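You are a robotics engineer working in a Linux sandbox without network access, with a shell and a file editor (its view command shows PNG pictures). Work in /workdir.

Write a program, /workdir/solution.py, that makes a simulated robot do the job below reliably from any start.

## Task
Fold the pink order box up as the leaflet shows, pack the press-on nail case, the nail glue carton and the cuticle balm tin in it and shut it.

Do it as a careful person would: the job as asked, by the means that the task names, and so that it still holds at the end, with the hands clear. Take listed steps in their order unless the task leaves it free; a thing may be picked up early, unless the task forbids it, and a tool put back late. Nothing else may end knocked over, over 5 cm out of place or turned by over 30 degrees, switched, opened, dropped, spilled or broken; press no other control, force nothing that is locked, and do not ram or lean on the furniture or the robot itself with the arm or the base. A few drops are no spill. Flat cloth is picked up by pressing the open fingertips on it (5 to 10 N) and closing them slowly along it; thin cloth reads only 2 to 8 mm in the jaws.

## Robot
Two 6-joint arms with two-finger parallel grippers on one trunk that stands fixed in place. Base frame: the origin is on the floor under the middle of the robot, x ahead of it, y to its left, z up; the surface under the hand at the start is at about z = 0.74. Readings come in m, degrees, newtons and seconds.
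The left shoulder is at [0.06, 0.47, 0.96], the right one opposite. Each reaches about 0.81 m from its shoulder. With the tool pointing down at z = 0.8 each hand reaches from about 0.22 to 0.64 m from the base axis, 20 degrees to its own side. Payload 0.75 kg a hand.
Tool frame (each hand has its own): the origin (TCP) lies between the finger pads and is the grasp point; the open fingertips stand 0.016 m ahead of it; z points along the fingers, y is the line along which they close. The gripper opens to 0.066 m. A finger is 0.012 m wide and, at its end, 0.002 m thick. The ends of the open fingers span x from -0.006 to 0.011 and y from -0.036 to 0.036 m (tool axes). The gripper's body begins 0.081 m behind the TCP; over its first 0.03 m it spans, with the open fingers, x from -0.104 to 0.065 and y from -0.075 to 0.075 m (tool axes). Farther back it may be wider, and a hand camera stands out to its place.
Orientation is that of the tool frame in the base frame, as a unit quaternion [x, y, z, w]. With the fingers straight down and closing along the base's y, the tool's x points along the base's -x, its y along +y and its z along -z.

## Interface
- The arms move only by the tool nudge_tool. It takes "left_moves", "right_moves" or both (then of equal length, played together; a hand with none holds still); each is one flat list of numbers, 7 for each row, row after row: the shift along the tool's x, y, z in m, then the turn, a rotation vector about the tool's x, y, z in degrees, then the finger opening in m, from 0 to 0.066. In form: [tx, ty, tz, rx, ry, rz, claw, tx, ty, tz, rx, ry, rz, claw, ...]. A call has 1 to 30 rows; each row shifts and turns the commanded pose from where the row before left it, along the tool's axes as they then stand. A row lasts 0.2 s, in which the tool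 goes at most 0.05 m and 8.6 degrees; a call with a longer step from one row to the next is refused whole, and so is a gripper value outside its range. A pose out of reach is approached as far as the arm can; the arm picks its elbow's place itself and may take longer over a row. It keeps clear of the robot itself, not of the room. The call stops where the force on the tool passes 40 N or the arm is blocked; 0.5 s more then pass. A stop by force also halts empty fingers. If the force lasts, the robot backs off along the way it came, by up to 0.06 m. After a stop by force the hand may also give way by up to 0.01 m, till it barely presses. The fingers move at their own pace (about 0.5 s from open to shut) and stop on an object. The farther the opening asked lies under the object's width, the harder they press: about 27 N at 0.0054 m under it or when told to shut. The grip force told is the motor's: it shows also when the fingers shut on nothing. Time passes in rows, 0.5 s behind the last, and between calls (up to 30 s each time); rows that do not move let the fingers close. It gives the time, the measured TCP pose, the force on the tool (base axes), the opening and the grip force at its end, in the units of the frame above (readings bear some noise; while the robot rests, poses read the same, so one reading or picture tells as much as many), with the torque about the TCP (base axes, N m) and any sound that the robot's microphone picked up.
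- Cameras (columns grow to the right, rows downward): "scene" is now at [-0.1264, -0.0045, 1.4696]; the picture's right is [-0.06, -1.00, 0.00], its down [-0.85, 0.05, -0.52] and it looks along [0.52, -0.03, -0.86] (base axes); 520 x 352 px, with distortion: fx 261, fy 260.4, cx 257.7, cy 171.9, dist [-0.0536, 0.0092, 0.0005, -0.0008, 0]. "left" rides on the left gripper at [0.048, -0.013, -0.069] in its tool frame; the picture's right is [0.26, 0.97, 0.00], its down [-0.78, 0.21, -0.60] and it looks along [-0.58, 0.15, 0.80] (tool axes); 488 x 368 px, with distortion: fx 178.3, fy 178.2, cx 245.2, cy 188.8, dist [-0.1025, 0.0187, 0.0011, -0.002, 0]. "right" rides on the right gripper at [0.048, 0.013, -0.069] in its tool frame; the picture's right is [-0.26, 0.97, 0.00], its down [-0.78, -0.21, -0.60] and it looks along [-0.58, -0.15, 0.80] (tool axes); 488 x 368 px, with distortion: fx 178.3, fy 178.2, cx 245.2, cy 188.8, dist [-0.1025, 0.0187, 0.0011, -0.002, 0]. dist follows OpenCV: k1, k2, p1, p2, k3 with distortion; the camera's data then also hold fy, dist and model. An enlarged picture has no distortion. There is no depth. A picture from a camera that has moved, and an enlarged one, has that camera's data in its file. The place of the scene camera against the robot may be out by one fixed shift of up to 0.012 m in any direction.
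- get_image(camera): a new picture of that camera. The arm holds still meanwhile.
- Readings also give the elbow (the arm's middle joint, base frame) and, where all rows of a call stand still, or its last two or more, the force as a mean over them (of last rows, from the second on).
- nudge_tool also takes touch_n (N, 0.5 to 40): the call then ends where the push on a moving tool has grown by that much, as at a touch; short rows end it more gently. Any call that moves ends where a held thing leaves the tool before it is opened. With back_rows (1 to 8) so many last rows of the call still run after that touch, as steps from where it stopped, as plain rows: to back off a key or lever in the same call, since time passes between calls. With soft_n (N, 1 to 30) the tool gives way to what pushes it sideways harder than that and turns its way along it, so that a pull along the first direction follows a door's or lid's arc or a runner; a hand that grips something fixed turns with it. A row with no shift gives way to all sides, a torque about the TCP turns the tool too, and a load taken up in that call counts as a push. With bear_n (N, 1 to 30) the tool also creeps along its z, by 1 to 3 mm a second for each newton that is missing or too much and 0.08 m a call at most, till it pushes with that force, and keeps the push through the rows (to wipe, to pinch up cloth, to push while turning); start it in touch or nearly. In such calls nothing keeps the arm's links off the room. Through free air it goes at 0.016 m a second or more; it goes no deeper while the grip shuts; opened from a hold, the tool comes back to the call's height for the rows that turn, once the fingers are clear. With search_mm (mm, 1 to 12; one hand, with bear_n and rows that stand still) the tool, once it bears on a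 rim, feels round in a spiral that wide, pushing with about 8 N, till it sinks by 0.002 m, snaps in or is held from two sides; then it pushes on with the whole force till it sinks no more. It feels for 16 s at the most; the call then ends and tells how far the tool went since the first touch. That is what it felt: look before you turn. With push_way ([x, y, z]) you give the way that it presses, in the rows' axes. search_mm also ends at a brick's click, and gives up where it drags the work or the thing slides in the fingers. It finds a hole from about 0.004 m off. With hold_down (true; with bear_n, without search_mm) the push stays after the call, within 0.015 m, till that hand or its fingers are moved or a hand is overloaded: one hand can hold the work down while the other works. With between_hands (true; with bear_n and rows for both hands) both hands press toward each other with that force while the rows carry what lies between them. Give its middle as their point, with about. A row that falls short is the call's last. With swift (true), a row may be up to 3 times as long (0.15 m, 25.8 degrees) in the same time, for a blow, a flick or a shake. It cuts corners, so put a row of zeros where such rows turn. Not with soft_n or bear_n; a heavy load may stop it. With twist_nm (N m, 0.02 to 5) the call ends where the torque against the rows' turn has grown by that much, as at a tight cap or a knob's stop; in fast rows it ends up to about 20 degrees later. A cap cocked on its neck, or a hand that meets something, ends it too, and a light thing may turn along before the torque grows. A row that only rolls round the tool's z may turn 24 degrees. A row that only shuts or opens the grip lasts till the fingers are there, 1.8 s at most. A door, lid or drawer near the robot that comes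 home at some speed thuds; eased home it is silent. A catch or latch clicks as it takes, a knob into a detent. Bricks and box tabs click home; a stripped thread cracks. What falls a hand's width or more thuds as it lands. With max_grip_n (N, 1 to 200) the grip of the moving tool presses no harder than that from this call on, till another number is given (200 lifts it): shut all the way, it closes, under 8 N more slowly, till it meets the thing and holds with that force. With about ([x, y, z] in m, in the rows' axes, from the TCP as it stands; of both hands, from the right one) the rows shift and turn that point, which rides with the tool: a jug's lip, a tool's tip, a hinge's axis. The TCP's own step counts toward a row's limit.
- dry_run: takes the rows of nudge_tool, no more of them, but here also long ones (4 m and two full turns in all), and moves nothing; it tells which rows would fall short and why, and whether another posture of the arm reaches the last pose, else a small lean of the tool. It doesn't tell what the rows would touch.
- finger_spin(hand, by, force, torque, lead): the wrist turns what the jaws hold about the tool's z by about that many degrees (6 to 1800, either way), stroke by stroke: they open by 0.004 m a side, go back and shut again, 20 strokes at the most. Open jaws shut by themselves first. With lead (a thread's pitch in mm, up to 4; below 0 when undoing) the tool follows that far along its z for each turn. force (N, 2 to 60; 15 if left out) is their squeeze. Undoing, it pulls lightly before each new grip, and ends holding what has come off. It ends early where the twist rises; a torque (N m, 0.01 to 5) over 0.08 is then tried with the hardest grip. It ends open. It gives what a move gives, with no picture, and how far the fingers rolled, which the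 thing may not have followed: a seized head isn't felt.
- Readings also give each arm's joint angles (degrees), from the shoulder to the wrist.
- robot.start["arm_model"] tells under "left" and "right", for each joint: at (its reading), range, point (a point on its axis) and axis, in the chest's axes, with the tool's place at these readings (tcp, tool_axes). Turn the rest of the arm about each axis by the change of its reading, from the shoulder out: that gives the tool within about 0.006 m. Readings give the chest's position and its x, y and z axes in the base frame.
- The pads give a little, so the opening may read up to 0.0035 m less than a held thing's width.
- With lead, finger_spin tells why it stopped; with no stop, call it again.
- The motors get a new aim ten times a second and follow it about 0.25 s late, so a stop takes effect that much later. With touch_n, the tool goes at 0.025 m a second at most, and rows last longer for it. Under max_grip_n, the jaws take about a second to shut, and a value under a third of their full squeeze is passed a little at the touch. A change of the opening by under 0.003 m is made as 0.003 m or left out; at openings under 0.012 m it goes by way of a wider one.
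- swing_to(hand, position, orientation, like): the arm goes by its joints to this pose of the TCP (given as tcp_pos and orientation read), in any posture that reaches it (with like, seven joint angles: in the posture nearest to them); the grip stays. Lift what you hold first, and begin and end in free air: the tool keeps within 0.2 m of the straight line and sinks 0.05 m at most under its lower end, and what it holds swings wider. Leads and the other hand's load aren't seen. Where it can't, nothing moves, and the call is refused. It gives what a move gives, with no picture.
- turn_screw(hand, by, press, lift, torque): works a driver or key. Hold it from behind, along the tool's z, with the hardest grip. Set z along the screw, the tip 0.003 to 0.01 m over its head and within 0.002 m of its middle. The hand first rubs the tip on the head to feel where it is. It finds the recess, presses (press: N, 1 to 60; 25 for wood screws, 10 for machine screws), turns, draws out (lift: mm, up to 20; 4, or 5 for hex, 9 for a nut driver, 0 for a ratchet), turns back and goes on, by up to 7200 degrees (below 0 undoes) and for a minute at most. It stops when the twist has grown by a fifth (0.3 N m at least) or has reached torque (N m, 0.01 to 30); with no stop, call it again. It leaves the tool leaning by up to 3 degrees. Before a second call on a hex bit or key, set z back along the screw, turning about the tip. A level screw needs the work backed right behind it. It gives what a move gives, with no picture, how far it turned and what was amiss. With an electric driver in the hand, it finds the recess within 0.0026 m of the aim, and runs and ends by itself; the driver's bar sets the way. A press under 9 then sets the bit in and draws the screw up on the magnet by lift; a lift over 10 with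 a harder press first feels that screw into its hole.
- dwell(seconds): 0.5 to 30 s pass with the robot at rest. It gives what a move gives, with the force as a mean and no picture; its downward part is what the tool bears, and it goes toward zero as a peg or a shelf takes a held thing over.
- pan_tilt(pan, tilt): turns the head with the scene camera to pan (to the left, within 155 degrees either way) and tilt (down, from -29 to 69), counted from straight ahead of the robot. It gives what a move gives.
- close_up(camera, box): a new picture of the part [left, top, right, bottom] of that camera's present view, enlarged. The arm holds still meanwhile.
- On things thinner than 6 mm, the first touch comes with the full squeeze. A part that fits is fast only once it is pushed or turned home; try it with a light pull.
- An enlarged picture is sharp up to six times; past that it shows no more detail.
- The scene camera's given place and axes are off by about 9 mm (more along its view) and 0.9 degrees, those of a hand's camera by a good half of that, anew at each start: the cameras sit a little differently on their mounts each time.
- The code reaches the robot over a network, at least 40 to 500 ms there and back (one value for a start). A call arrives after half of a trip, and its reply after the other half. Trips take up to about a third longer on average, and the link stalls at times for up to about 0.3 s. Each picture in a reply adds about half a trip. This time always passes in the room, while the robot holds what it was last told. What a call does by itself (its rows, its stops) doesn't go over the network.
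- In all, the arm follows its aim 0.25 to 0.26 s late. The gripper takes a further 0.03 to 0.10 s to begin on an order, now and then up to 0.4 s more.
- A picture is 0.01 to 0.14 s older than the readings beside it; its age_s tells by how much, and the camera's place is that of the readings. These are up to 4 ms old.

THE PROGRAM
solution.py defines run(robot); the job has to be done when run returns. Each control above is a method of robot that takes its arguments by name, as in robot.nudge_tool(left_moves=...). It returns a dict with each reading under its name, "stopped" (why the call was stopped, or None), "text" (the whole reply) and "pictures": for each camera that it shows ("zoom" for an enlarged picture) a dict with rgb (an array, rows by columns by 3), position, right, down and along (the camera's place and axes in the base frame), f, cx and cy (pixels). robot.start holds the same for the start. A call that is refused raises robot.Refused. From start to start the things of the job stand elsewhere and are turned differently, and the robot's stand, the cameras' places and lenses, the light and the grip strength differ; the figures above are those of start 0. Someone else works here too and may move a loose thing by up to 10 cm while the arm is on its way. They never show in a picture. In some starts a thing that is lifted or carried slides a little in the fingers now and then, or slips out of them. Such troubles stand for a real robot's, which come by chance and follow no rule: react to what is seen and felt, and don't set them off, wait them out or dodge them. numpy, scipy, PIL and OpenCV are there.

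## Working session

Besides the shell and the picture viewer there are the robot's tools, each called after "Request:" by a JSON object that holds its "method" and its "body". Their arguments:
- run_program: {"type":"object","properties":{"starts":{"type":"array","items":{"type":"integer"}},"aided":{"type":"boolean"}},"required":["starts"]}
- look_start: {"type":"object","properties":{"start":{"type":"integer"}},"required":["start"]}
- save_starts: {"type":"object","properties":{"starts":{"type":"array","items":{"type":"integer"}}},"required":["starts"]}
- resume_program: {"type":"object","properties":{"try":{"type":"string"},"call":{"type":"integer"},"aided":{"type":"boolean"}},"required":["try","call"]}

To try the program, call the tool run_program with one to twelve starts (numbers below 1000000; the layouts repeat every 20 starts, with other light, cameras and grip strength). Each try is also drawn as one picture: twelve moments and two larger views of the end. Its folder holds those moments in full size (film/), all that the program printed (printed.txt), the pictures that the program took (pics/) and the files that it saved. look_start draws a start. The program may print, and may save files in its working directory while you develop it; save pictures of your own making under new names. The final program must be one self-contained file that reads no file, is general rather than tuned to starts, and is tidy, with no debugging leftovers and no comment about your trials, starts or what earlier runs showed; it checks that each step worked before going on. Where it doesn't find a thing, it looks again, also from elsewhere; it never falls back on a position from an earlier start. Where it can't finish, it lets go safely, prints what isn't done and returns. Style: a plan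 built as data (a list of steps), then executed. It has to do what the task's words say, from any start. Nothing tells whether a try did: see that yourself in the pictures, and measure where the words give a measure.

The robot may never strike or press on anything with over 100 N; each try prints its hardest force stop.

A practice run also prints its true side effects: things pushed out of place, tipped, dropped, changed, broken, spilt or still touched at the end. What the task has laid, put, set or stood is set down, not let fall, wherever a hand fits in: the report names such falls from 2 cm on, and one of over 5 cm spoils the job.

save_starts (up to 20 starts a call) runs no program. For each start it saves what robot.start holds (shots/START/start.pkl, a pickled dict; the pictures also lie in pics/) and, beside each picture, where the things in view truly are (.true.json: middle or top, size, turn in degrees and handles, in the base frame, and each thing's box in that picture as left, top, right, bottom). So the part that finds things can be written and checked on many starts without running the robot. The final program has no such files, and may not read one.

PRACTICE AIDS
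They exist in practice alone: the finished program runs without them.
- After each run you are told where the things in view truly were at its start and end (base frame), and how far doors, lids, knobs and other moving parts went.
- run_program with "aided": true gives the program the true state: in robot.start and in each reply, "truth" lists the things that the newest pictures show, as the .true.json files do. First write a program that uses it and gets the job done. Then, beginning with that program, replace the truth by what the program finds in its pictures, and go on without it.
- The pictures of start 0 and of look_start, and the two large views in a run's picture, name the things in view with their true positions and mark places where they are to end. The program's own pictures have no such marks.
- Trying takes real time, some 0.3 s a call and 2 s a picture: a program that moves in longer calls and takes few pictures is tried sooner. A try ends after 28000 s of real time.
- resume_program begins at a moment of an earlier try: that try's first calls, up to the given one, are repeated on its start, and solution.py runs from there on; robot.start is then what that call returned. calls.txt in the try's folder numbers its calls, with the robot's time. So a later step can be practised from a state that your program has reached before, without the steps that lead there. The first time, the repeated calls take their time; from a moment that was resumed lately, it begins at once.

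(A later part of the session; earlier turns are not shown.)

```bash
cd /workdir && cat dev/space.py dev/job.py dev/moves.py
```

```text
# ---------------------------------------------------------------- room for the hands

PLATE_X, PLATE_TOP = 180.0, 836.0
TIP = np.array([4.0, 0.0, 15.5])


def hand_blocks(opening):
    """The gripper as blocks [(low, high) along x, y, z] in its own axes."""
    blocks = [((-30, 26), (-75, 75), (-100, -76)), ((-28, 26), (-28, 28), (-225, -100)), ((-114, -60), (-22, 22), (-138, -95)),
              ((-60, -28), (-14, 14), (-135, -112)), ((26, 66), (-24, 24), (-90, -68))]
    for xs, thick, zs in (((-4, 11), 5, (4, 15.5)), ((-10, 15), 12, (-15, 4)), ((-20, 18), 21, (-45, -15)), ((-25, 22), 26, (-81, -45))):
        blocks += [(xs, (opening / 2, opening / 2 + thick), zs), (xs, (-opening / 2 - thick, -opening / 2), zs)]
    return np.array(blocks, float)


def hand_points(opening, step=45.0):
    """Points on the edges of the gripper's blocks."""
    points = []
    for block in hand_blocks(opening):
        ticks = [np.linspace(low, high, 2 + int((high - low) / step)) for low, high in block]
        points += [(x, y, z) for x in ticks[0] for y in ticks[1] for z in ticks[2]]
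    return np.array(points)


def block_gap(points, block):
    """Distance of each point from a block; negative inside."""
    d = np.abs(points - block.mean(1)) - np.ptp(block, axis=1) / 2
    return np.linalg.norm(np.maximum(d, 0), axis=-1) + np.minimum(d.max(-1), 0)


def _shut_hand_field():
    grid = np.stack(np.meshgrid(*(np.arange(low, low + 330, 4.0) for low in FIELD_CORNER), indexing="ij"), -1)
    return np.min([block_gap(grid, block) for block in hand_blocks(0.0)], 0).astype(np.float32)


FIELD_CORNER = np.array([-180.0, -164.0, -270.0])
SHUT_HAND_FIELD = _shut_hand_field()


def shut_hand_gap(poses, points):
    """For each pose of a shut hand, its distance from the nearest of the points."""
    poses, points = poses.astype(np.float32), np.asarray(points, np.float32)
    local = (points - poses[:, None, :3, 3]) @ poses[:, :3, :3]
    cell = np.clip((local - FIELD_CORNER.astype(np.float32)) / 4 + 0.5, 0, len(SHUT_HAND_FIELD) - 1).astype(np.int16)
    return SHUT_HAND_FIELD[cell[..., 0], cell[..., 1], cell[..., 2]].min(1)


def plate_gap(points):
    """Distance of the nearest point from the robot's own plate."""
    return np.min(np.maximum(points[..., 0] - PLATE_X, points[..., 2] - PLATE_TOP), -1)
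# ---------------------------------------------------------------- the job

PARK = {"left": pose([300, 400, 1010], aim(0, 0)), "right": pose([290, -400, 1020], aim(0, 0))}
CRUISE_Z = 900.0


class Job:
    def __init__(self, robot):
        self.rig = Rig(robot)
        self.place = None
        self.angles = dict.fromkeys(CREASES, 0.0)
        self.scene_fix = np.zeros(6)

    @property
    def box(self):
        return on_table(*self.place)

    def scene(self, box=None):
        robot = self.rig.robot
        reply = robot.get_image(camera="scene") if box is None else robot.close_up(camera="scene", box=[int(v) for v in box])
        picture = Picture(next(iter(reply["pictures"].values())))
        picture.camera = nudged(picture.given, self.scene_fix)
        return picture

    def zoom_on(self, points, margin=6):
        uv = self.overview.project(points)[0]
        size = np.array(self.overview.rgb.shape[1::-1])
        span = min(1.0, np.max((np.ptp(uv, axis=0) + 2 * margin) / size))
        half = max(span, 1 / 6) * size / 2
        middle = np.clip((uv.min(0) + uv.max(0)) / 2, half, size - half)
        return self.scene(np.round(np.r_[middle - half, middle + half]))

    def hand_picture(self, name):
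        arm = self.rig.arms[name]
        picture = Picture(self.rig.robot.get_image(camera=name)["pictures"][name])
        picture.camera = arm.tool @ arm.mount
        return picture

    def park(self, name):
        arm = self.rig.arms[name]
        self.rig.move(name, [PARK[name]], OPEN, speed=220, by_joints=True)

    def find_blank(self):
        for name in HANDS:
            self.park(name)
            self.rig.read(self.rig.robot.swing_to(hand=name, position=list(PARK[name][:3, 3] / 1000), orientation=[0, 1, 0, 0]))
            arm = self.rig.arms[name]
            arm.told, arm.goal, arm.lead = PARK[name], arm.ik(PARK[name]), np.zeros(6)
        self.rig.robot.pan_tilt(pan=0, tilt=56)
        self.overview = self.scene()
        self.place, share = find_flat_blank(self.overview)

    def survey_poses(self, name, count=6):
        """Poses over the blank that tell most about the arm's errors."""
        arm, rng = self.rig.arms[name], np.random.default_rng(0)
        lens = Picture(self.rig.robot.start["pictures"][name])
        points = carry(self.box, FLAT_POINTS[::3])
        choices = []
        for _ in range(6000):
            q = np.r_[0, 0, 0, rng.uniform(-50, 50), rng.uniform(25, 110), rng.uniform(-130, 130)]
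            wrist = carry(self.box, rng.uniform([-300, -300, 150], [300, 200, 340]))
            q[:3] = arm.ik(pose(wrist + [0, 0, WRIST_TO_TCP]))[:3]
            T = arm.fk(q)
            hand = carry(T, hand_points(OPEN))
            if arm.slack(q) < 4 or hand[:, 2].min() < TABLE_Z + 60 or plate_gap(hand) < 35 or T[2, 2] > -0.5:
                continue
            if carry(inverse(self.box), hand)[:, 1].max() > 230:
                continue
            uv, seen = lens.project(points, T @ arm.mount)
            seen &= (uv[:, 1] < 0.5 * lens.rgb.shape[0]) | (np.abs(uv[:, 0] - lens.centre[0]) < 50)
            if seen.mean() > 0.45 and np.linalg.norm(T[:3, 3] - self.box[:3, 3]) < 260:
                J = [inverse(T) @ arm.fk(q + e) for e in np.eye(6)]
                J = np.array([np.r_[d[:3, 3], 3 * turn_of(d[:3, :3])] for d in J]).T
                J = np.hstack([J, np.eye(6)[:, 3:] * 3, np.vstack([T[:2, :3].T, np.zeros((3, 2))])])
                choices.append((q, seen.mean() * J.T @ J))
            if len(choices) == 150:
                break
        known, chosen = np.eye(11), []
        for _ in range(min(count, len(choices))):
            q, gain = choices.pop(int(np.argmax([np.linalg.slogdet(known + gain)[1] for _, gain in choices])))
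            known = known + gain
            chosen.append(q)
        return [arm.fk(q) for q in sorted(chosen, key=lambda q: q[5])]

    def hop(self, name, T, opening=None, height=CRUISE_Z):
        arm = self.rig.arms[name]
        qa, qb = arm.goal + arm.offset, arm.ik(T)
        way = []
        for t in (0.25, 0.5, 0.75):
            M = arm.fk(qa + (qb - qa) * t)
            M[2, 3] += max(0, TABLE_Z + 70 - carry(M, hand_points(OPEN))[:, 2].min())
            way.append(M if arm.slack(arm.joints_for(M)) > 0 else arm.fk(qa + (qb - qa) * t))
        return self.rig.move(name, way + [T], opening, speed=220, by_joints=True, rest=2)

    def calibrate(self):
        close = self.zoom_on(carry(self.box, FLAT_POINTS))
        scene_views = [(close, place_camera(close, self.place))]
        hand_views = []
        for name in HANDS:
            arm = self.rig.arms[name]
            for k, T in enumerate(self.survey_poses(name)):
                self.hop(name, T, (OPEN, 45.0)[k % 2])
                self.rig.read(self.rig.robot.dwell(seconds=1.0))
                picture = self.hand_picture(name)
                hand_views.append((name, arm.q, arm.gap, picture, place_camera(picture, self.place)))
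            self.hop(name, PARK[name], OPEN)
        place = self.place
        for reach in (0, 5, 2):
            views = [(name, q, picture, edges, finger_edges(picture, self.rig.arms[name].mount, gap, reach or 20) if reach else (np.zeros((0, 3)), np.zeros((0, 2)), np.zeros((0, 2))))
                     for name, q, gap, picture, edges in hand_views]
            self.place, self.scene_fix, play, misses = calibrate(self.rig.arms, place, scene_views, views)
            print('cal', reach, self.place, self.scene_fix, np.array(misses))
            for arm in self.rig.arms.values(): print('   ', arm.offset, arm.mount[:3, 3], turn_of(inverse(CAMERA_MOUNT[arm.name])[:3, :3] @ arm.mount[:3, :3]))
        print([(len(v[3][0]), len(v[4][0])) for v in views]); print('play rms', play.std(0))
        self.overview.camera = nudged(self.overview.given, self.scene_fix)
# ---------------------------------------------------------------- a hand at work

UP = np.array([0.0, 0.0, 1.0])
HOLD_FORCE = 18.0


def cos(a):
    return np.cos(np.radians(a))


def sin(a):
    return np.sin(np.radians(a))


def jaws(heading, roll=0.0, pitch=0.0):
    """Fingers down, closing along the heading; roll lifts the finger on the heading's side."""
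    return rot_z(heading) @ rot_y(-roll) @ rot_x(pitch) @ np.array([[0, 1, 0], [1, 0, 0], [0, 0, -1.0]])


def rear_tip(R, opening, flip):
    """In the tool's axes: the lowest point of the tip of the finger that is not on the heading's side."""
    return np.array([4 - np.clip(R[2, 0] * 100, -5, 5), (opening / 2 + 0.6) * (1 if flip else -1), 15.5])


def tool_pose(point, R, opening, flip):
    R = R @ rot_z(180 * flip)
    return pose(point - R @ rear_tip(R, opening, flip), R)


class Hand:
    """An arm that works on the box. A waypoint is (fingertip, jaws, opening[, push]), all in the box's axes."""

    def __init__(self, job, name, flip, holder=None):
        self.job, self.rig, self.name, self.arm, self.flip, self.holder = job, job.rig, name, job.rig.arms[name], flip, holder

    def pose(self, waypoint):
        return self.job.box @ tool_pose(*waypoint[:3], self.flip)

    @property
    def tip(self):
        T = inverse(self.job.box) @ self.arm.tool
        return carry(T, rear_tip(T, self.arm.gap, self.flip))

    def hop(self, waypoint):
        self.job.hop(self.name, self.pose(waypoint), waypoint[2])

    def go(self, waypoints, speed=60.0, rest=0, extra=np.zeros(3), settle=False):
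        """Through the waypoints; the holding hand meanwhile takes up half of the sideways push."""
        axes, arm = self.job.box[:3, :3], self.arm
        arm.tip = rear_tip(np.eye(3), waypoints[0][2], self.flip)
        pushes = [axes @ w[3] if len(w) > 3 else np.zeros(3) for w in waypoints]
        track = self.rig.track(self.name, [(self.pose(w), w[2], push + axes @ extra) for w, push in zip(waypoints, pushes)], speed)
        tracks = {self.name: track}
        if self.holder:
            other = self.rig.arms[self.holder]
            goal = other.brace - 0.5 * pushes[-1] * [1, 1, 0]
            tracks[self.holder] = [(other.goal, other.opening, other.push + (goal - other.push) * (k + 1) / len(track)) for k in range(len(track))]
        if not self.rig.play(tracks, rest):
            raise Trouble(f"the {self.name} hand was stopped")
        if settle:
            self.rig.settle(self.name)

    def follow(self, waypoints, most=14.0):
        """Along the waypoints against a load: the push is raised until the fingertip keeps up."""
        extra = 0.0
        self.go(waypoints[:1], rest=1)
        for before, waypoint in zip(waypoints, waypoints[1:]):
            way = (waypoint[0] - before[0]) / np.linalg.norm(waypoint[0] - before[0])
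            for _ in range(4):
                self.go([waypoint], speed=30, extra=extra * way)
                miss = waypoint[0] - self.tip
                if DEBUG: print('      ', waypoint[0].round(), 'lag %.1f' % (miss @ way), 'extra %.1f' % extra, 'off', -miss.round(1), 'grip', self.rig.reply[self.name + '_grasp_force'], 'F %.0f' % np.linalg.norm(self.arm.force))
                if np.linalg.norm(miss) > 20:
                    raise Trouble(f"the {self.name} finger slipped or stuck")
                extra = np.clip(extra + 0.7 * (miss @ way) / self.arm.give(self.job.box[:3, :3] @ way), -6, most)
                if miss @ way < (1 if waypoint is waypoints[-1] else 4):
                    break


class Crease:
    """A panel that lies flat, seen in the plane across its crease."""

    def __init__(self, at, heading, length, stiffness):
        self.heading, self.length, self.stiffness = heading, length, stiffness
        self.out, self.at = rot_z(heading)[:, 0], np.array([*at, CARD / 2])

    def along(self, angle):
        return self.out * cos(angle) + UP * sin(angle)

    def across(self, angle):
        return self.along(angle + 90)

    def torque(self, angle):
        return self.stiffness * min(angle, 8.4 + 0.4 * angle)

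    def jaws(self, pitch, roll=2.4):
        return jaws(self.heading + 180, roll, pitch)

    def beside(self, pitch, height=0.0):
        """The finger on the table, just outside the edge."""
        return self.at + (self.length + 7) * self.out + (height - 1.3) * UP, self.jaws(pitch), OPEN

    def on_edge(self, pitch, angle, squeeze):
        point = self.at + (self.length + 0.6) * self.along(angle) - 1.2 * self.across(angle)
        return point, self.jaws(pitch), 58.0, self.torque(angle) / self.length * self.across(angle) - squeeze * self.along(0.8 * angle)

    def behind(self, pitch, angle, overlap=10.0):
        """The finger outside the panel, reaching that far below its edge."""
        roll = np.interp(angle, [20, 70], [2.4, 10])
        lean = min(roll + 5.7, 90 - angle)
        edge = self.at + self.length * self.along(angle) - 2 * self.across(angle)
        point = edge - min(overlap, (edge[2] - 1.5) / max(cos(lean), 0.1)) * self.along(90 - lean)
        lever = np.interp(angle, [60, 85], [self.length, self.length - overlap])
        push = self.torque(angle) / lever * self.across(angle) - np.interp(angle, [30, 60], [4, 1]) * self.along(angle)
        return point, self.jaws(pitch, roll), float(np.interp(angle, [45, 90], [58, 36])), push

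    def moved(self, by):
        other = copy.copy(self)
        other.at = self.at + by
        return other

    def lift(self, hand, pitch, top=42, squeeze=11.0):
        """Raise the edge by friction until the crease takes a set; returns the crease where it was felt to be."""
        hand.go([self.beside(pitch, 8)], settle=True)
        hand.go([(*self.beside(pitch), -6 * UP)], speed=30, rest=1)
        felt = self.moved((hand.tip - self.beside(pitch)[0])[2] * UP)
        point, R, opening, push = felt.on_edge(pitch, 0, squeeze)
        hand.go([(point, R, opening, push - 2 * UP)], speed=30, rest=3)
        felt = felt.moved(np.clip((hand.tip - point) @ self.out, -6, 6) * self.out)
        hand.follow([felt.on_edge(pitch, angle, squeeze) for angle in np.linspace(0, top, 7)])
        hand.go([felt.on_edge(pitch, share * top, 3) for share in (0.8, 0.6)] + [(felt.at + (self.length + 8) * self.along(0.45 * top), R, OPEN)])
        return felt

    def sweep(self, hand, pitch, first, top, wait):
        """Push the raised panel over to the top angle, keep it there and let it come back."""
        hand.go([self.beside(pitch, 2.5) if first < 22 else self.behind(pitch, first - 14)[:3]], settle=True)
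        hand.follow([self.behind(pitch, angle) for angle in np.linspace(first, top, int((top - first) / 10) + 2)])
        hand.rig.dwell(wait)
        if DEBUG: peek(hand.job, hand.name)
        back = [(*self.behind(pitch, angle)[:2], 36.0) for angle in np.arange(top - 10, 0.6 * top - 30, -10)]
        hand.go(back + [(back[-1][0] + 10 * self.out + 60 * UP, *back[-1][1:])])
```

```bash
cd /workdir && cat dev/debug.py; cat e.py
```

```text
# ---- development aids
import pickle, base64, zlib
DEBUG = True
np.set_printoptions(precision=2, suppress=True, linewidth=170)
class Spy:
    def __init__(self, robot, n=0):
        self._r, self.n, self.start, self.Refused, self.truth = robot, n, robot.start, robot.Refused, {}; self.said = {}
    def __getattr__(self, name):
        f = getattr(self._r, name)
        def call(**kw):
            r = f(**kw); self.n += 1
            for t in r.get('truth', []) if r.get('pictures') else []: self.truth[t['name']] = dict(t, n=self.n)
            extra = [l for l in r['text'].split('\n') if not l.startswith(('left_', 'right_', 'chest', 'head', 'time_s', 'taken', 'stops so far', 'hardest press')) and 'joints allow' not in l]
            if extra and name not in ('close_up', 'get_image'): print('   #', self.n, extra)
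            return r
        return call
    def told(self):
        out = []
        for k, t in self.truth.items():
            if t['n'] != self.n: continue
            if k == 'pink order box':
                v = f"box {t['centre']} {t['yaw']} tilt {t['tilt']}"
                if v != self.said.get(k): out.append(v); self.said[k] = v
            elif 'now' in t and abs(t['now'] - self.said.get(k, 0)) > 0.5: out.append(f"{k[15:]} {t['now']}"); self.said[k] = t['now']
        return '; '.join(out)
def checkpoint(job, label):
    robot = job.rig.robot; job.rig.robot = None; reply = job.rig.reply; job.rig.reply = None
    open(f'ck_{robot.n}.pkl', 'wb').write(pickle.dumps(flat(job)))
    job.rig.robot = robot; job.rig.reply = reply
    print('CHECKPOINT', label, 'call', robot.n)
def flat(o):
    if type(o).__module__ not in ('builtins', 'numpy') and hasattr(o, '__dict__'): return ('@', type(o).__name__, flat(o.__dict__))
    if isinstance(o, dict): return {k: flat(v) for k, v in o.items()}
    if isinstance(o, list): return [flat(v) for v in o]
    return o
def unflat(o):
    if isinstance(o, tuple) and len(o) == 3 and isinstance(o[0], str) and o[0] == '@':
        x = object.__new__(globals()[o[1]]); x.__dict__.update(unflat(o[2])); return x
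    if isinstance(o, dict): return {k: unflat(v) for k, v in o.items()}
    if isinstance(o, list): return [unflat(v) for v in o]
    return o
def restore(robot):
    job = unflat(pickle.loads(zlib.decompress(base64.b64decode(SAVED))))
    job.rig.robot = Spy(robot, SAVED_CALL); job.rig.reply = robot.start
    for a in job.rig.arms.values():
        if not hasattr(a, 'push'): a.push = np.zeros(3)
        if not hasattr(a, 'tip'): a.tip = np.array([4.0, 0, 15])
        if a.sag[2] < 0: a.sag = JOINT_SAG.copy()
    return job
def tipoff(side, o): return np.array([4, side * (o / 2 + 0.6), 15.5])
class X:
    def __init__(s, job): s.job = job; s.rig = job.rig; s.side = {'left': 0, 'right': 0}; s.R = {}
    def T(s, h, P, R=None, side=None, o=None):
        a = s.rig.arms[h]; o = a.opening if o is None else o
        R = s.R[h] = (inverse(s.job.box) @ a.target)[:3, :3] if R is None else R
        if side == 'low': side = -1 if R[2, 1] > 0 else 1
        if side is not None: s.side[h] = side
        return s.job.box @ pose(np.array(P, float) - R @ tipoff(s.side[h], o), R)
    def tell(s, h, P=None):
        a = s.rig.arms[h]; M = inverse(s.job.box) @ a.tool; B = s.job.box[:3, :3]
        print(h[0], '' if P is None else np.round(P, 1), 'is', carry(M, tipoff(s.side[h], a.gap)).round(1), 'rot', (B.T @ turn_of(a.tool[:3, :3] @ a.target[:3, :3].T)).round(1), 'F', (B.T @ a.force).round(1), 'gap %.1f' % a.gap)
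    def hop(s, h, P, R=None, side=None, o=None):
        s.job.hop(h, s.T(h, P, R, side, o), o); s.tell(h, P)
    def go(s, h, P, R=None, side=None, o=None, speed=60, settle=0, quiet=0, F=None, **kw):
        if F is not None: kw['push'] = s.job.box[:3, :3] @ np.array(F, float)
        s.rig.move(h, [s.T(h, P, R, side, o)], o, speed=speed, **kw)
        if settle: s.rig.settle(h)
        if not quiet: s.tell(h, P)
    def see(s, cam='scene', pts=None):
        if cam == 'scene': p = s.job.zoom_on(carry(s.job.box, pts if pts is not None else [(x, y, z) for x in (-130, 130) for y in (-130, 130) for z in (0, 50)]))
        else: p = s.job.hand_picture(cam)
        print('   SEE', s.rig.robot.n, cam, s.rig.robot.told()); return p

def jac(a, q):
    T = a.fk(q); J = []
    for e in np.eye(6):
        D = a.fk(q + 0.01 * e); J.append(np.r_[(D[:3, 3] - T[:3, 3]) / 1000, np.radians(turn_of(D[:3, :3] @ T[:3, :3].T))] / np.radians(0.01))
    return np.array(J).T
def torques(a): return jac(a, a.q).T @ np.r_[a.force, a.moment]
TRUE_PTS = {'front': ('front wall', (0, -66.6), (0, -90.1)), 'top': ('wall top', (0, -113.6), (0, -117.1)), 'inner': ('inner wall', (0, -120.4), (0, -143.6)),
            'back': ('back wall', (0, 66.6), (0, 90.2)), 'lid': ('lid', (0, 113.7), (0, 175.2)), 'flap': ('lid flap', (0, 236.5), (0, 255.7))}
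for _h, _s in (('left', -1), ('right', 1)):
    TRUE_PTS.update({_h + ' side': (_h + ' side', (_s * 81.5, 0), (_s * 105.1, 0)), _h + ' front ear': (_h + ' front ear', (_s * 105.8, -63.2), (_s * 105, -92.5)),
                     _h + ' back ear': (_h + ' back ear', (_s * 105.8, 63.2), (_s * 105, 89.8)), _h + ' wing': (_h + ' lid wing', (_s * 77, 175.3), None)})
def true_state(truth, n=None, angles=None):
    """place (truth frame) and angles from the newest truth"""
    angles = dict(angles or {}); P, W = [], []
    for k, (nm, piv, cen) in TRUE_PTS.items():
        t = truth.get('pink order box ' + nm)
        if t and (n is None or t['n'] == n): angles[k] = t['now']
    poses = panel_poses(angles)
    for k, (nm, piv, cen) in TRUE_PTS.items():
        t = truth.get('pink order box ' + nm)
        if t and (n is None or t['n'] == n):
            P.append(carry(poses[k], [*piv, 1.5])); W.append(t['pivot'])
            if cen: P.append(carry(poses[k], [*cen, 1.5])); W.append(t['centre'])
    if len(P) < 4: return None, angles
    P, W = np.array(P)[:, :2], np.array(W)[:, :2] * 1000
    p, w = P - P.mean(0), W - W.mean(0)
    yaw = np.degrees(np.arctan2(np.sum(p[:, 0] * w[:, 1] - p[:, 1] * w[:, 0]), np.sum(p * w)))
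    return np.r_[W.mean(0) - rot_z(yaw)[:2, :2] @ P.mean(0), yaw], angles
def sync(job):
    r = job.rig.robot; place, job.angles = true_state(r.truth, r.n, job.angles)
    if place is None: return
    if not hasattr(job, 'D'): job.D = job.box @ inverse(on_table(*place)); print('D', job.place - place)
    B = job.D @ on_table(*place); new = np.r_[B[:2, 3], np.degrees(np.arctan2(B[1, 0], B[0, 0]))]
    new[2] = job.place[2] + wrap(new[2] - job.place[2])
    print('   moved', carry(inverse(job.box), B[:3, 3])[:2].round(1), round(new[2] - job.place[2], 1), 'now', new.round(1)); job.place = new
def AT(job, P, R, side, o):
    return job.box @ pose(np.array(P, float) - R @ lowtip(R, side, o), R)
def lowtip(R, side, o): return np.array([4 - np.clip(R[2, 0] * 100, -5, 5), side * (o / 2 + 0.6), 15.5])
def best_spin(job, h, poses):
    """poses: list of (P, R at spin variant 0 [tool +y from A to B], o); returns flip"""
    a = job.rig.arms[h]; sc = []
    for flip in (0, 1):
        Ts = [AT(job, P, R @ rot_z(180 * flip), 1 if flip else -1, o) for P, R, o in poses]
        sc.append((min(a.slack(a.joints_for(T)) for T in Ts), min(plate_gap(carry(T, hand_points(p[2]))) for T, p in zip(Ts, poses)), min(carry(T, GRIPPER_BODY)[:, 2].min() for T in Ts) - TABLE_Z))
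    return int(np.argmax([min(s[0], s[1], s[2] - 20) for s in sc]))
def jaws(heading, roll=0.0, pitch=0.0):
    """tool +y (A to B) along heading, fingers down; roll lifts B"""
    return rot_z(heading) @ rot_y(-roll) @ rot_x(pitch) @ np.array([[0, 1, 0], [1, 0, 0], [0, 0, -1.0]])
class Op:
    def __init__(s, job, h, poses, flip=None):
        s.job, s.h, s.a, s.rig = job, h, job.rig.arms[h], job.rig
        f = best_spin(job, h, poses); s.flip = f if flip is None else flip; s.side = 1 if s.flip else -1
    def T(s, P, R, o): return AT(s.job, P, R @ rot_z(180 * s.flip), s.side, o)
    def tell(s, tag=''):
        a = s.a; M = inverse(s.job.box) @ a.tool; B = s.job.box[:3, :3]
        s.at = carry(M, lowtip(M, s.side, a.gap))
        if tag: print(' ', tag, s.at.round(1), 'err', (B.T @ (a.tool[:3, 3] - a.target[:3, 3])).round(1), 'F', (B.T @ a.force).round(0), 'gap %.1f' % a.gap)
    def hop(s, P, R, o): s.job.hop(s.h, s.T(P, R, o), o); s.rig.settle(s.h); s.tell()
    def go(s, poses, F=None, speed=60, tag='', settle=0, **kw):
        """poses (P, R, o[, told opening])"""
        a = s.a; track = []; goal, push, op = a.goal, a.push, a.opening
        for k, p in enumerate(poses):
            f = p[3] if len(p) > 3 and np.ndim(p[3]) else F; told = p[-1] if np.ndim(p[-1]) == 0 else p[2]
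            t = s.rig.track(s.h, [s.T(*p[:3])], None, speed, push=None if f is None else s.job.box[:3, :3] @ np.array(f, float))
            track += [(q, a.opening + (told - a.opening) * (j + 1) / len(t), f) for j, (q, _, f) in enumerate(t)]
            a.goal, a.opening, a.push = track[-1]
        a.goal, a.push, a.opening = goal, push, op
        a.tip = tipoff(s.side, poses[0][2])
        ok = s.rig.play({s.h: track}, **kw)
        if settle: s.rig.settle(s.h)
        s.tell(tag); return ok
def look(job, cam='scene', update=True):
    X(job).see(cam, [(x, y, z) for x in (-130, 130) for y in (-170, 280) for z in (0, 50)])
    if update: sync(job)
def drag_flat(job, h, at, heading, places, force=12):
    a = job.rig.arms[h]; R = jaws(heading); P = np.r_[at, 3.0] - 33 * R[:, 1]
    op = Op(job, h, [(P, R, 66)]); op.hop(P + [0, 0, 60], R, 66); op.go([(P + [0, 0, 8], R, 66)], settle=1)
    op.go([(P, R, 66)], F=[0, 0, -force], speed=30, tag='down')
    local = inverse(job.box) @ a.target
    job.rig.move(h, [on_table(*p) @ local for p in places], speed=60, rest=1); job.place = np.array(places[-1], float); op.tell('dragged')
    op.go([(P, R, 66)], F=[0, 0, 0]); op.go([(P + [0, 0, 60], R, 66)])
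def pick(job, h, maker, pitches=(0, 8, -8, 15, -15, 22, -22)):
    a = job.rig.arms[h]; best = None
    for pitch in pitches:
        for flip in (0, 1):
            poses = maker(pitch); Ts = [AT(job, P, R @ rot_z(180 * flip), 1 if flip else -1, o) for P, R, o in poses]
            qs = np.array([a.joints_for(T) for T in Ts])
            sc = (min(a.slack(q) for q in qs), min(plate_gap(carry(T, hand_points(p[2]))) for T, p in zip(Ts, poses)) - 10, min(carry(T, GRIPPER_BODY)[:, 2].min() for T in Ts) - TABLE_Z - 15)
            v = min(*sc, 8) - abs(pitch) * 0.2 - 1e-3 * np.abs(qs[:, 5]).max()
            if best is None or v > best[0]: best = (v, pitch, flip, sc)
    print('   pick', best[1:3], np.round(best[3])); return best[1:3]
def radial(job, h, P):
    d = carry(job.box, P) - job.rig.arms[h].shoulder; return np.degrees(np.arctan2(d[1], d[0])) - job.place[2]
def hold(job, h, at, tilt, force=18, daz=0, spin=0):
    x = X(job); P = np.r_[at, 3.0]; R = aim(radial(job, h, P) + daz, tilt, spin); a = job.rig.arms[h]; a.tip = np.array([4.0, 0, 15])
    job.hop(h, AT(job, P + [0, 0, 70], R, 0, 0), 0.0); job.rig.move(h, [AT(job, P + [0, 0, 8], R, 0, 0)]); job.rig.settle(h)
    job.rig.move(h, [AT(job, P, R, 0, 0)], speed=30, push=[0, 0, -force], rest=1); x.tell(h)
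def unhold(job, h, up=70):
    a = job.rig.arms[h]; T = a.target
    job.rig.move(h, [T], push=[0, 0, 0]); job.rig.move(h, [pose([0, 0, up]) @ T])

UP = np.array([0, 0, 1.0])
def cs(a): return np.cos(np.radians(a)), np.sin(np.radians(a))
def away(job, h): job.hop(h, PARK[h], 66.); job.rig.anchor(h)
def carry_box(job, h, sx, places):
    heading = 90 - 90 * sx; lean = 90 - job.angles['left side' if sx < 0 else 'right side']
    mid = np.array([sx * (81.5 + 22 * np.tan(np.radians(lean))), 0, 23.0]); P = lambda o: mid - jaws(heading, -lean)[:, 1] * (o / 2 + 0.6)
    pitch, flip = pick(job, h, lambda p: [(P(36), jaws(heading, -lean, p), 36)]); R = jaws(heading, -lean, pitch)
    op = Op(job, h, [(P(36), R, 36)], flip); op.hop(P(36) + 60 * UP, R, 36); op.go([(P(36), R, 36)])
    job.rig.grip(h, 0, max_grip_n=200); op.tell('pinch')
    local = pose([0, 0, 3]) @ inverse(job.box) @ op.a.target
    job.rig.move(h, [on_table(*p) @ local for p in [job.place] + places], speed=60, rest=1); job.place = np.array(places[-1], float); job.rig.settle(h)
    job.rig.grip(h, 36); op.go([(P(36) + 60 * UP, R, 36)])
def peek(job, h):
    look(job, h, False); job.angles = true_state(job.rig.robot.truth, job.rig.robot.n, job.angles)[1]
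def lift_and_sweep(job, h, name, at, heading, L, k, top, wait, tilt=10, pitches=(0, 8, -8, 15, -15, 22, -22), preload=9):
    u = rot_z(heading)[:, 0]; C = np.r_[at, 1.5]; r = L - 10
    rad = lambda th: u * cs(th)[0] + UP * cs(th)[1]; tan = lambda th: rad(th + 90)
    pitch, flip = pick(job, h, lambda p: [(P, jaws(heading + 180, t, p), o) for P, t, o in ((C + (L + 8) * u, 2.4, 66), (C + r * UP, tilt, 40), (C + r * rad(top), tilt, 36))], pitches)
    J = lambda t: jaws(heading + 180, t, pitch); R = J(2.4); out = C + (L + 5.6) * u - 1.3 * UP
    op = Op(job, h, [(out, R, 66)], flip); op.hop(out + 60 * UP, R, 66)
    for attempt in range(4):
        op.go([(out + 8 * UP, R, 66)], settle=1)
        op.go([(out, R, 66)], F=-6 * UP, speed=30, rest=1, tag='down'); dz = (op.at - out)[2] * UP
        if job.angles[name] > 4: break
        op.go([(out - 5 * u + dz, R, 58, -preload * u - 2 * UP)], speed=30, rest=3, tag='edge', max_grip_n=200)
        op.go([(C + dz + (L + 0.6) * rad(th) - 1.2 * tan(th), R, 58, -preload * rad(th / 2) + min(th, 14 + 0.4 * (th - 14)) * k / L * tan(th)) for th in (2, 4, 7, 10, 14, 18, 22, 26, 30, 34)], rest=1, tag='lifted'); peek(job, h)
        op.go([(C + dz + (L + 0.6) * rad(th), R, 58, -3 * rad(th)) for th in (26, 18)] + [(C + dz + (L + 6) * rad(15), R, 66, 0 * UP)]); peek(job, h)
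    def way(th):
        t = np.interp(th, [20, 70], [2.4, tilt]); psi = min(t + 5.7, 90 - th); edge = C + L * rad(th) - 2 * tan(th); d = min(10, (edge[2] - 1.5) / max(cs(psi)[0], 0.1))
        return edge - d * rad(90 - psi) + dz, J(t), float(np.interp(th, [45, 90], [58, 36]))
    force = lambda th: (8 + 0.4 * th) * k / np.interp(th, [60, 85], [L, r]) * tan(th) - np.interp(th, [30, 60], [7, 0]) * rad(th)
    th0 = job.angles[name]
    op.go([(*way(th0), -7 * u)], rest=2, tag='under', speed=30)
    op.go([(*way(th), force(th)) for th in np.linspace(th0 + 4, top, 26)], rest=2, tag='swept'); peek(job, h)
    if wait: job.rig.read(job.rig.robot.dwell(seconds=wait)); op.tell('held'); peek(job, h)
    op.go([(*way(th)[:2], 36, 0 * UP) for th in np.arange(top - 10, 0.6 * top - 25, -10)]); op.go([(op.at + 10 * u + 60 * UP, J(tilt), 36)]); peek(job, h)
def fold_ear(job, h, sx, sy, top=160, wait=10, pitches=(0, 8, -8, 15, -15, 22, -22), z=24):
    heading = 90 - 90 * sx; r = 36; C = np.array([sx * 81.5, sy * 63.2, z]); x, y = np.array([sx, 0, 0.]), np.array([0, sy, 0.])
    def way(th, R):
        c, s = cs(th); along, normal = c * y - s * x, s * y + c * x
        depth = (47 - z) / -R[2, 2]; pts = np.array([(4 + a * (5 + 0.31 * d), -(b * (1.4 + 0.31 * d) + 0.1 * d - 0.6), -d) for a in (-1, 1) for b in (0, 1) for d in (0, depth)]) - lowtip(R, -1, 0) * [1, 0, 0]
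        P = C + r * along + normal * (1.5 + np.max(-(pts @ R.T) @ normal))
        return P, R, float(np.clip(83 + np.interp(th, [60, 100], [12, 0]) - P @ x, 0, 66))
    pitch, flip = pick(job, h, lambda p: [way(th, jaws(heading, 0, p)) for th in (0, 90, top)], pitches); R = jaws(heading, 0, pitch)
    start = way(0, R)[0] + 18 * x
    op = Op(job, h, [(start, R, 0)], flip); op.hop(start + 55 * UP, R, 0); op.go([(start, R, 0)])
    op.go([way(th, R) for th in np.arange(0, 101, 8)], tag='100', max_grip_n=200); look(job, h, False)
    op.go([way(th, R) for th in np.linspace(105, top, 10)], tag='top', rest=2); look(job, h, False)
    if wait: job.rig.robot.dwell(seconds=wait)
    op.go([way(th, R) for th in np.linspace(top - 10, 75, 9)]); P, _, o = way(75, R); op.go([(P + 4 * y + 55 * UP, R, o)])
def run_poses(job, h, poses, speed=60, tag='', settle=0, **kw):
    rig = job.rig; a = rig.arms[h]; B = job.box[:3, :3]
    ok = rig.play({h: rig.track(h, [(job.box @ p[0], p[1], B @ np.array(p[2], float) if len(p) > 2 else a.push) for p in poses], speed)}, **kw)
    if settle: rig.settle(h)
    if tag: print(' ', tag, 'err', (B.T @ (a.tool[:3, 3] - a.target[:3, 3])).round(1), 'rot', (B.T @ turn_of(a.tool[:3, :3] @ a.target[:3, :3].T)).round(1), 'F', (B.T @ a.force).round(0), 'gap %.1f' % a.gap)
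    return ok
def score(job, h, Ts, o=30):
    a = job.rig.arms[h]; Ts = [job.box @ T for T in Ts]; qs = np.array([a.joints_for(T) for T in Ts])
    jump = np.abs(np.diff(qs, axis=0)).max() if len(qs) > 1 else 0
    return (min(a.slack(q) for q in qs) - 99 * (jump > 120), min(plate_gap(carry(T, hand_points(o))) for T in Ts))
GRIPPER_BODY = hand_points(0)[hand_points(0)[:, 2] < -60]
def raised_points(angles):
    poses = panel_poses(angles); pts = np.vstack([carry(poses[n], edge_samples(n, 10, 'c-')[0] - [0, 0, 1.5]) for n in CREASES if len(edge_samples(n, 10, 'c-')[0])])
    return pts[pts[:, 2] > 8]
def choose_hold(job, h, work, spots, states=None):
    """work: [(T in box frame, opening)] of the other hand"""
    a = job.rig.arms[h]; V = [(s, az, t, sp) for s in spots for t in (0, 10, 18, 25, 32, 38) for az in (range(0, 360, 20) if t else [0]) for sp in range(0, 360, 30)]
    Ts = np.array([pose(np.r_[s, 3.] - R @ TIP, R) for s, az, t, sp in V for R in [aim(az, t, sp)]])
    W = job.box @ Ts; slack = a.slack(a.joints_for(W)); ok = slack > 2; Ts, W, slack = Ts[ok], W[ok], slack[ok]; V = [v for v, k in zip(V, ok) if k]
    if not len(V): raise Trouble('no hold')
    other = shut_hand_gap(Ts, np.vstack([carry(T, hand_points(o, 30)) for T, o in work]))
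    walls = shut_hand_gap(Ts, np.vstack([raised_points(dict(job.angles, **s)) for s in (states or [{}])] + [[(0, 0, 999)]]))
    plate = plate_gap(carry(W, hand_points(0))); low = carry(Ts, GRIPPER_BODY)[..., 2].min(1)
    m = np.stack([2 * slack, other - 5, walls * 1.5, plate - 5, low - 10], 1); v = np.minimum(m.min(1), 25) + 0.05 * np.minimum(m, 40).sum(1) - 0.1 * np.array([x[2] for x in V])
    k = v.argmax(); print('   hold', V[k], 'slack,other,walls,plate,low', np.array([slack[k], other[k], walls[k], plate[k], low[k]]).round()); return Ts[k], v[k]
def hold_at(job, h, T, force=18):
    a = job.rig.arms[h]; a.brace = np.array([0,0,-force*1.]); a.tip = TIP; up = lambda d: pose([0, 0, d]) @ T
    job.hop(h, job.box @ up(70), 0.0); run_poses(job, h, [(up(8), 0)], speed=120, settle=1); run_poses(job, h, [(T, 0, (0, 0, -force))], speed=30, rest=1, tag='hold')
def ear_pose(sx, sy, phi, flip, up=0, s=82, r=40, z=33):
    side = 'left' if sx < 0 else 'right'; name = f"{side} {'front' if sy < 0 else 'back'} ear"
    zt = np.array([-sx, 0, 0.]); yt = np.array([0, 0, 1 - 2. * flip]); R = np.stack([np.cross(yt, zt), yt, zt], 1)
    return panel_poses({side + ' side': s, name: phi})[name] @ pose(np.array([sx * (81.5 + z + up), sy * (63.2 + r), 1.5]) - R @ [4, 0, 15], R)

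def twist_ear(job, h, sx, sy, spots, top=158, wait=10):
    g = 'left' if h == 'right' else 'right'; side = 'left' if sx < 0 else 'right'; name = f"{side} {'front' if sy < 0 else 'back'} ear"
    at = lambda p, f, up=0, s=min(87, job.angles[side + ' side']): ear_pose(sx, sy, p, f, up, s); p0, s0 = job.angles[name], job.angles[side + ' side']
    sc = [score(job, h, [at(p, f) for p in np.linspace(p0, top, 8)], 20) for f in (0, 1)]; print(name, np.round(sc))
    f = int(np.argmax([min(s[0], s[1], 15) for s in sc]))
    hold_at(job, g, choose_hold(job, g, [(at(p, f, u), 20) for p in np.linspace(p0, top, 9) for u in (0, 45)], spots)[0])
    job.rig.arms[h].tip = np.array([4., 0, 15])
    job.hop(h, job.box @ at(p0, f, 50, s0), 20.); run_poses(job, h, [(at(p0, f, 0, s0), 20)], settle=1)
    job.rig.grip(h, 0, max_grip_n=200)
    run_poses(job, h, [(at(p, f), 0) for p in np.arange(p0, top + 1, 5.5)], tag='top', rest=1)
    if wait: job.rig.robot.dwell(seconds=wait)
    run_poses(job, h, [(at(p, f), 0) for p in np.linspace(top - 5, 90, 12)]); job.rig.grip(h, 20); run_poses(job, h, [(at(90, f, 45), 20)])
    unhold(job, g); away(job, h); away(job, g); look(job)
def tip_pose(P, R, o, flip):
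    """P: tip of the finger on the -y side of R"""
    R = R @ rot_z(180 * flip); return pose(np.array(P, float) - R @ lowtip(R, 1 if flip else -1, o), R)
def choose_work(job, h, maker, pitches=(0, 8, -8, 15, -15, 22, -22)):
    best = None
    for pitch in pitches:
        for flip in (0, 1):
            W = [(tip_pose(*p[:3], flip), p[2]) for p in maker(pitch)]; a = job.rig.arms[h]
            Ts = job.box @ np.array([w[0] for w in W]); qs = a.joints_for(Ts)
            sc = (a.slack(qs).min() - 99 * (np.abs(np.diff(qs, axis=0)).max() > 120), min(plate_gap(carry(T, hand_points(w[1]))) for T, w in zip(Ts, W)))
            v = min(sc[0], sc[1], 10) - abs(pitch) * 0.2 - 1e-3 * np.abs(qs[:, 5]).max()
            if best is None or v > best[0]: best = (v, pitch, flip, sc, W)
    print('   work', best[1:3], np.round(best[3])); return best[1], best[2], best[4]
def go(job, h, flip, poses, **kw):
    job.rig.arms[h].tip = tipoff(1 if flip else -1, poses[0][2])
    return run_poses(job, h, [(tip_pose(*p[:3], flip), *p[2:]) for p in poses], **kw)
def tip_now(job, h, flip):
    a = job.rig.arms[h]; M = inverse(job.box) @ a.tool; return carry(M, lowtip(M, 1 if flip else -1, a.gap))
def friction_lift(job, h, flip, C, u, L, k, R, preload, top=34, release=True):
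    rad = lambda th: u * cs(th)[0] + UP * cs(th)[1]; tan = lambda th: rad(th + 90); out = C + (L + 5.6) * u - 1.3 * UP
    go(job, h, flip, [(out + 8 * UP, R, 66)], settle=1)
    go(job, h, flip, [(out, R, 66, -6 * UP)], speed=30, rest=1, tag='down'); dz = (tip_now(job, h, flip) - out)[2] * UP
    go(job, h, flip, [(out - 5 * u + dz, R, 58, -preload * u - 2 * UP)], speed=30, rest=3, tag='edge', max_grip_n=200)
    go(job, h, flip, [(C + dz + (L + 0.6) * rad(th) - 1.2 * tan(th), R, 58, -preload * rad(th / 2) + min(th, 14 + 0.4 * (th - 14)) * k / L * tan(th)) for th in (1, 2, 4, 6, *np.arange(9, top + 1, 3.))], rest=1, tag='lifted'); peek(job, h)
    if not release: return dz
    go(job, h, flip, [(C + dz + (L + 0.6) * rad(th), R, 58, -3 * rad(th)) for th in (0.8 * top, 0.55 * top)] + [(C + dz + (L + 6) * rad(0.45 * top), R, 66, 0 * UP)]); peek(job, h)
    return dz
def fold_panel(job, h, name, at, heading, L, k, top, wait, spots, tilt=10, preload=8, finish=True):
    g = 'left' if h == 'right' else 'right'
    u = rot_z(heading)[:, 0]; C = np.r_[at, 1.5]; r = L - 10; rad = lambda th: u * cs(th)[0] + UP * cs(th)[1]; tan = lambda th: rad(th + 90)
    def way(th, pitch, dz=0):
        t = np.interp(th, [20, 70], [2.4, tilt]); psi = min(t + 5.7, 90 - th); edge = C + L * rad(th) - 2 * tan(th); d = min(10, (edge[2] - 1.5) / max(cs(psi)[0], 0.1))
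        return edge - d * rad(90 - psi) + dz, jaws(heading + 180, t, pitch), float(np.interp(th, [45, 90], [58, 36]))
    out = C + (L + 5.6) * u - 1.3 * UP
    p, f, W = choose_work(job, h, lambda p: [(out, jaws(heading + 180, 2.4, p), 66)] + [way(th, p) for th in np.linspace(20, top, 7)])
    hold_at(job, g, choose_hold(job, g, W + [(pose([0, 0, 50]) @ T, o) for T, o in W[::3]], spots, [{name: a} for a in (0, 90, 120, top)])[0])
    R = jaws(heading + 180, 2.4, p); th0 = job.angles[name]; dz = 0
    job.hop(h, job.box @ tip_pose((out if th0 < 20 else way(th0 - 12, p)[0]) + 60 * UP, R, 66, f), 66.)
    for attempt in range(4):
        if job.angles[name] > 6: break
        dz = friction_lift(job, h, f, C, u, L, k, R, preload, 38)
    th0 = job.angles[name]
    if th0 < 6: raise Trouble('no lift')
    force = lambda th: (8 + 0.4 * th) * k / np.interp(th, [60, 85], [L, r]) * tan(th) - np.interp(th, [30, 60], [4, 0]) * rad(th)
    go(job, h, f, [(out + 2.5 * UP + dz, R, 66) if th0 < 20 else way(th0 - 12, p)], settle=1)
    go(job, h, f, [(*way(th, p, dz), force(th) * (th > th0) - 3 * u * (th == th0 < 20)) for th in np.linspace(th0, top, 26)], rest=2, tag='swept', max_grip_n=200); peek(job, h)
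    if wait: job.rig.read(job.rig.robot.dwell(seconds=wait)); peek(job, h)
    go(job, h, f, [(*way(th, p)[:2], 36, 0 * UP) for th in np.arange(top - 10, 0.6 * top - 25, -10)]); P, R, o = way(0.6 * top - 25, p); go(job, h, f, [(P + 10 * u + 60 * UP, R, 36)])
    unhold(job, g); away(job, h); away(job, g); look(job)
def front(job):
    h='left'; x0=0.
    u=np.array([0,-1.,0]); C=np.array([x0,-66.6,1.5]); L=97.2
    def W(rows,p): return [(np.array([x0,r[0],r[1]]),jaws(90,r[2],p),r[3],np.array([0,*(r[4:] or (0,0))],float)) for r in rows]
    curl=[(-161,3,2.4,66,4,0),(-155,13,5,66,4,1),(-147,25,8,66,4,1),(-137,37,8,66,3,1),(-122,48,5,66,2,1),(-105,55,2.4,66,2,0),(-92,52,2.4,66,2,-1),(-85,46,2.4,66,1,-1)]
    back=[(-100,58,2.4,66),(-135,55,10,66),(-130,20,18,66),(-122,4,18,66)]
    sweep=[(-114,4,18,66,4,0),(-111,9,18,66,4,4),(-106,16,21,66,4,5),(-100,23,24,66,4,5),(-92,29,27,66,5,4),(-84,34,30,66,6,3),(-76,37,33,66,7,1),(-68.1,39,36,66,8,-1)]
    roll=[(-68.1,z,r,o,f,g) for z,r,o,f,g in ((39,36,43,8,-1),(30,32,42,8,-4),(28,20,39,7,-6),(27,8,36,5,-7),(24,2,31,3,-7),(20,0,24,2,-6),(16,0,16,0,-5),(14.5,0,9,0,-3))]
    p,f,Ws=choose_work(job,h,lambda p:W([(-170,0,2.4,66)]+curl+back+sweep+roll,p))
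    hold_at(job,'right',choose_hold(job,'right',Ws,[(x,y) for x in (-50,0,50) for y in (20,35)])[0])
    R=jaws(90,2.4,p); out=C+(L+5.6)*u
    job.hop(h,job.box@tip_pose(out+60*UP,R,66,f),66.)
    for k in range(3):
        friction_lift(job,h,f,np.array([x0,-114,1.5]),u,49.8,4,R,7,42)
        if job.angles['top']>6: break
    go(job,h,f,[(out+3*UP,R,66)],settle=1)
    go(job,h,f,W(curl[:6],p),tag='c1'); peek(job,h)
    if job.angles['top']<20: return
    go(job,h,f,W(curl[6:],p),tag='c2',rest=1); peek(job,h)
    job.rig.robot.dwell(seconds=10)
    go(job,h,f,W(back,p),settle=1); peek(job,h)
    a=job.rig.arms['right']; job.rig.move('right',[a.target],push=job.box[:3,:3]@[0,-5,-18])
    checkpoint(job,'curled')
    go(job,h,f,W(sweep[:4],p),tag='s1',speed=40); peek(job,h)
    go(job,h,f,W(sweep[4:],p),tag='s2',speed=40,rest=2); peek(job,h)
    checkpoint(job,'front up')
    for i,j in ((0,1),(1,2),(2,4),(4,6),(6,8)):
        go(job,h,f,W(roll[i:j],p),tag=f'r{j}',speed=30,rest=2); peek(job,h)
    job.rig.grip(h,0); print(job.rig.arms[h].gap); peek(job,h)
    job.rig.grip(h,30); peek(job,h)
    checkpoint(job,'rolled')
def carry2(job, h, places):
    a = job.rig.arms[h]; path = [np.array(job.place)]
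    for p in places: path += list(np.linspace(path[-1], p, 5)[1:])
    Bs = np.array([on_table(*p) for p in path]); best = None
    for at, heading in (((-81.5, 0), 180), ((81.5, 0), 0), ((0, -63.2), 90)):
        for pitch in (0, 10, -10, 20, -20):
            for flip in (0, 1):
                R = jaws(heading, 0, pitch) @ rot_z(180 * flip); T = pose(np.r_[at, 23.] - R @ TIP, R); W = Bs @ T; q = a.joints_for(W)
                v = min(2 * a.slack(q).min() - 99 * (np.abs(np.diff(q, axis=0)).max() > 90), plate_gap(carry(W, hand_points(36))).min(), 30) - 0.2 * abs(pitch)
                if best is None or v > best[0]: best = (v, at, pitch, flip, T)
    print('carry', best[:4]); T = best[4]; a.tip = TIP
    job.hop(h, job.box @ pose([0, 0, 60]) @ T, 36.); run_poses(job, h, [(T, 36)], settle=1); job.rig.grip(h, 0, max_grip_n=200)
    job.rig.move(h, list(Bs @ pose([0, 0, 3]) @ T), speed=70, rest=1); job.place = path[-1]; job.rig.settle(h)
    job.rig.grip(h, 36); run_poses(job, h, [(pose([0, 0, 60]) @ T, 36)]); away(job, h); look(job)
def fold2(job, h, name, c, top, wait, spots):
    g = 'left' if h == 'right' else 'right'
    p, f, W = choose_work(job, h, lambda p: [c.beside(p)] + [c.behind(p, th)[:3] for th in np.linspace(20, top, 7)])
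    hold_at(job, g, choose_hold(job, g, W + [(pose([0, 0, 50]) @ T, o) for T, o in W[::3]], spots, [{name: a} for a in (0, 90, 120, top)])[0])
    hand = Hand(job, h, f, g); hand.hop(c.beside(p, 60)); felt = c
    try:
        if job.angles[name] < 12: felt = c.lift(hand, p); peek(job, h); print('felt', felt.at - c.at)
        felt.sweep(hand, p, job.angles[name], top, wait)
    except Trouble as e: print(e); peek(job, h); unhold(job, h)
    unhold(job, g); away(job, h); away(job, g); look(job)
def run(robot):
    job=restore(robot)
    fold2(job,'left','left wing',Crease((-77,188),180,38.6,5.3),155,20,[(x,y) for x in (20,50) for y in (175,200)])
    checkpoint(job,'lw')
    fold2(job,'right','right wing',Crease((77,188),0,38.6,5.3),160,10,[(x,y) for x in (-20,-45) for y in (175,200)])
    checkpoint(job,'rw')
    fold2(job,'left','flap',Crease((0,236.5),90,38.4,7),165,30,[(x,y) for x in (-30,0,30) for y in (135,165)])
    checkpoint(job,'flap')
```

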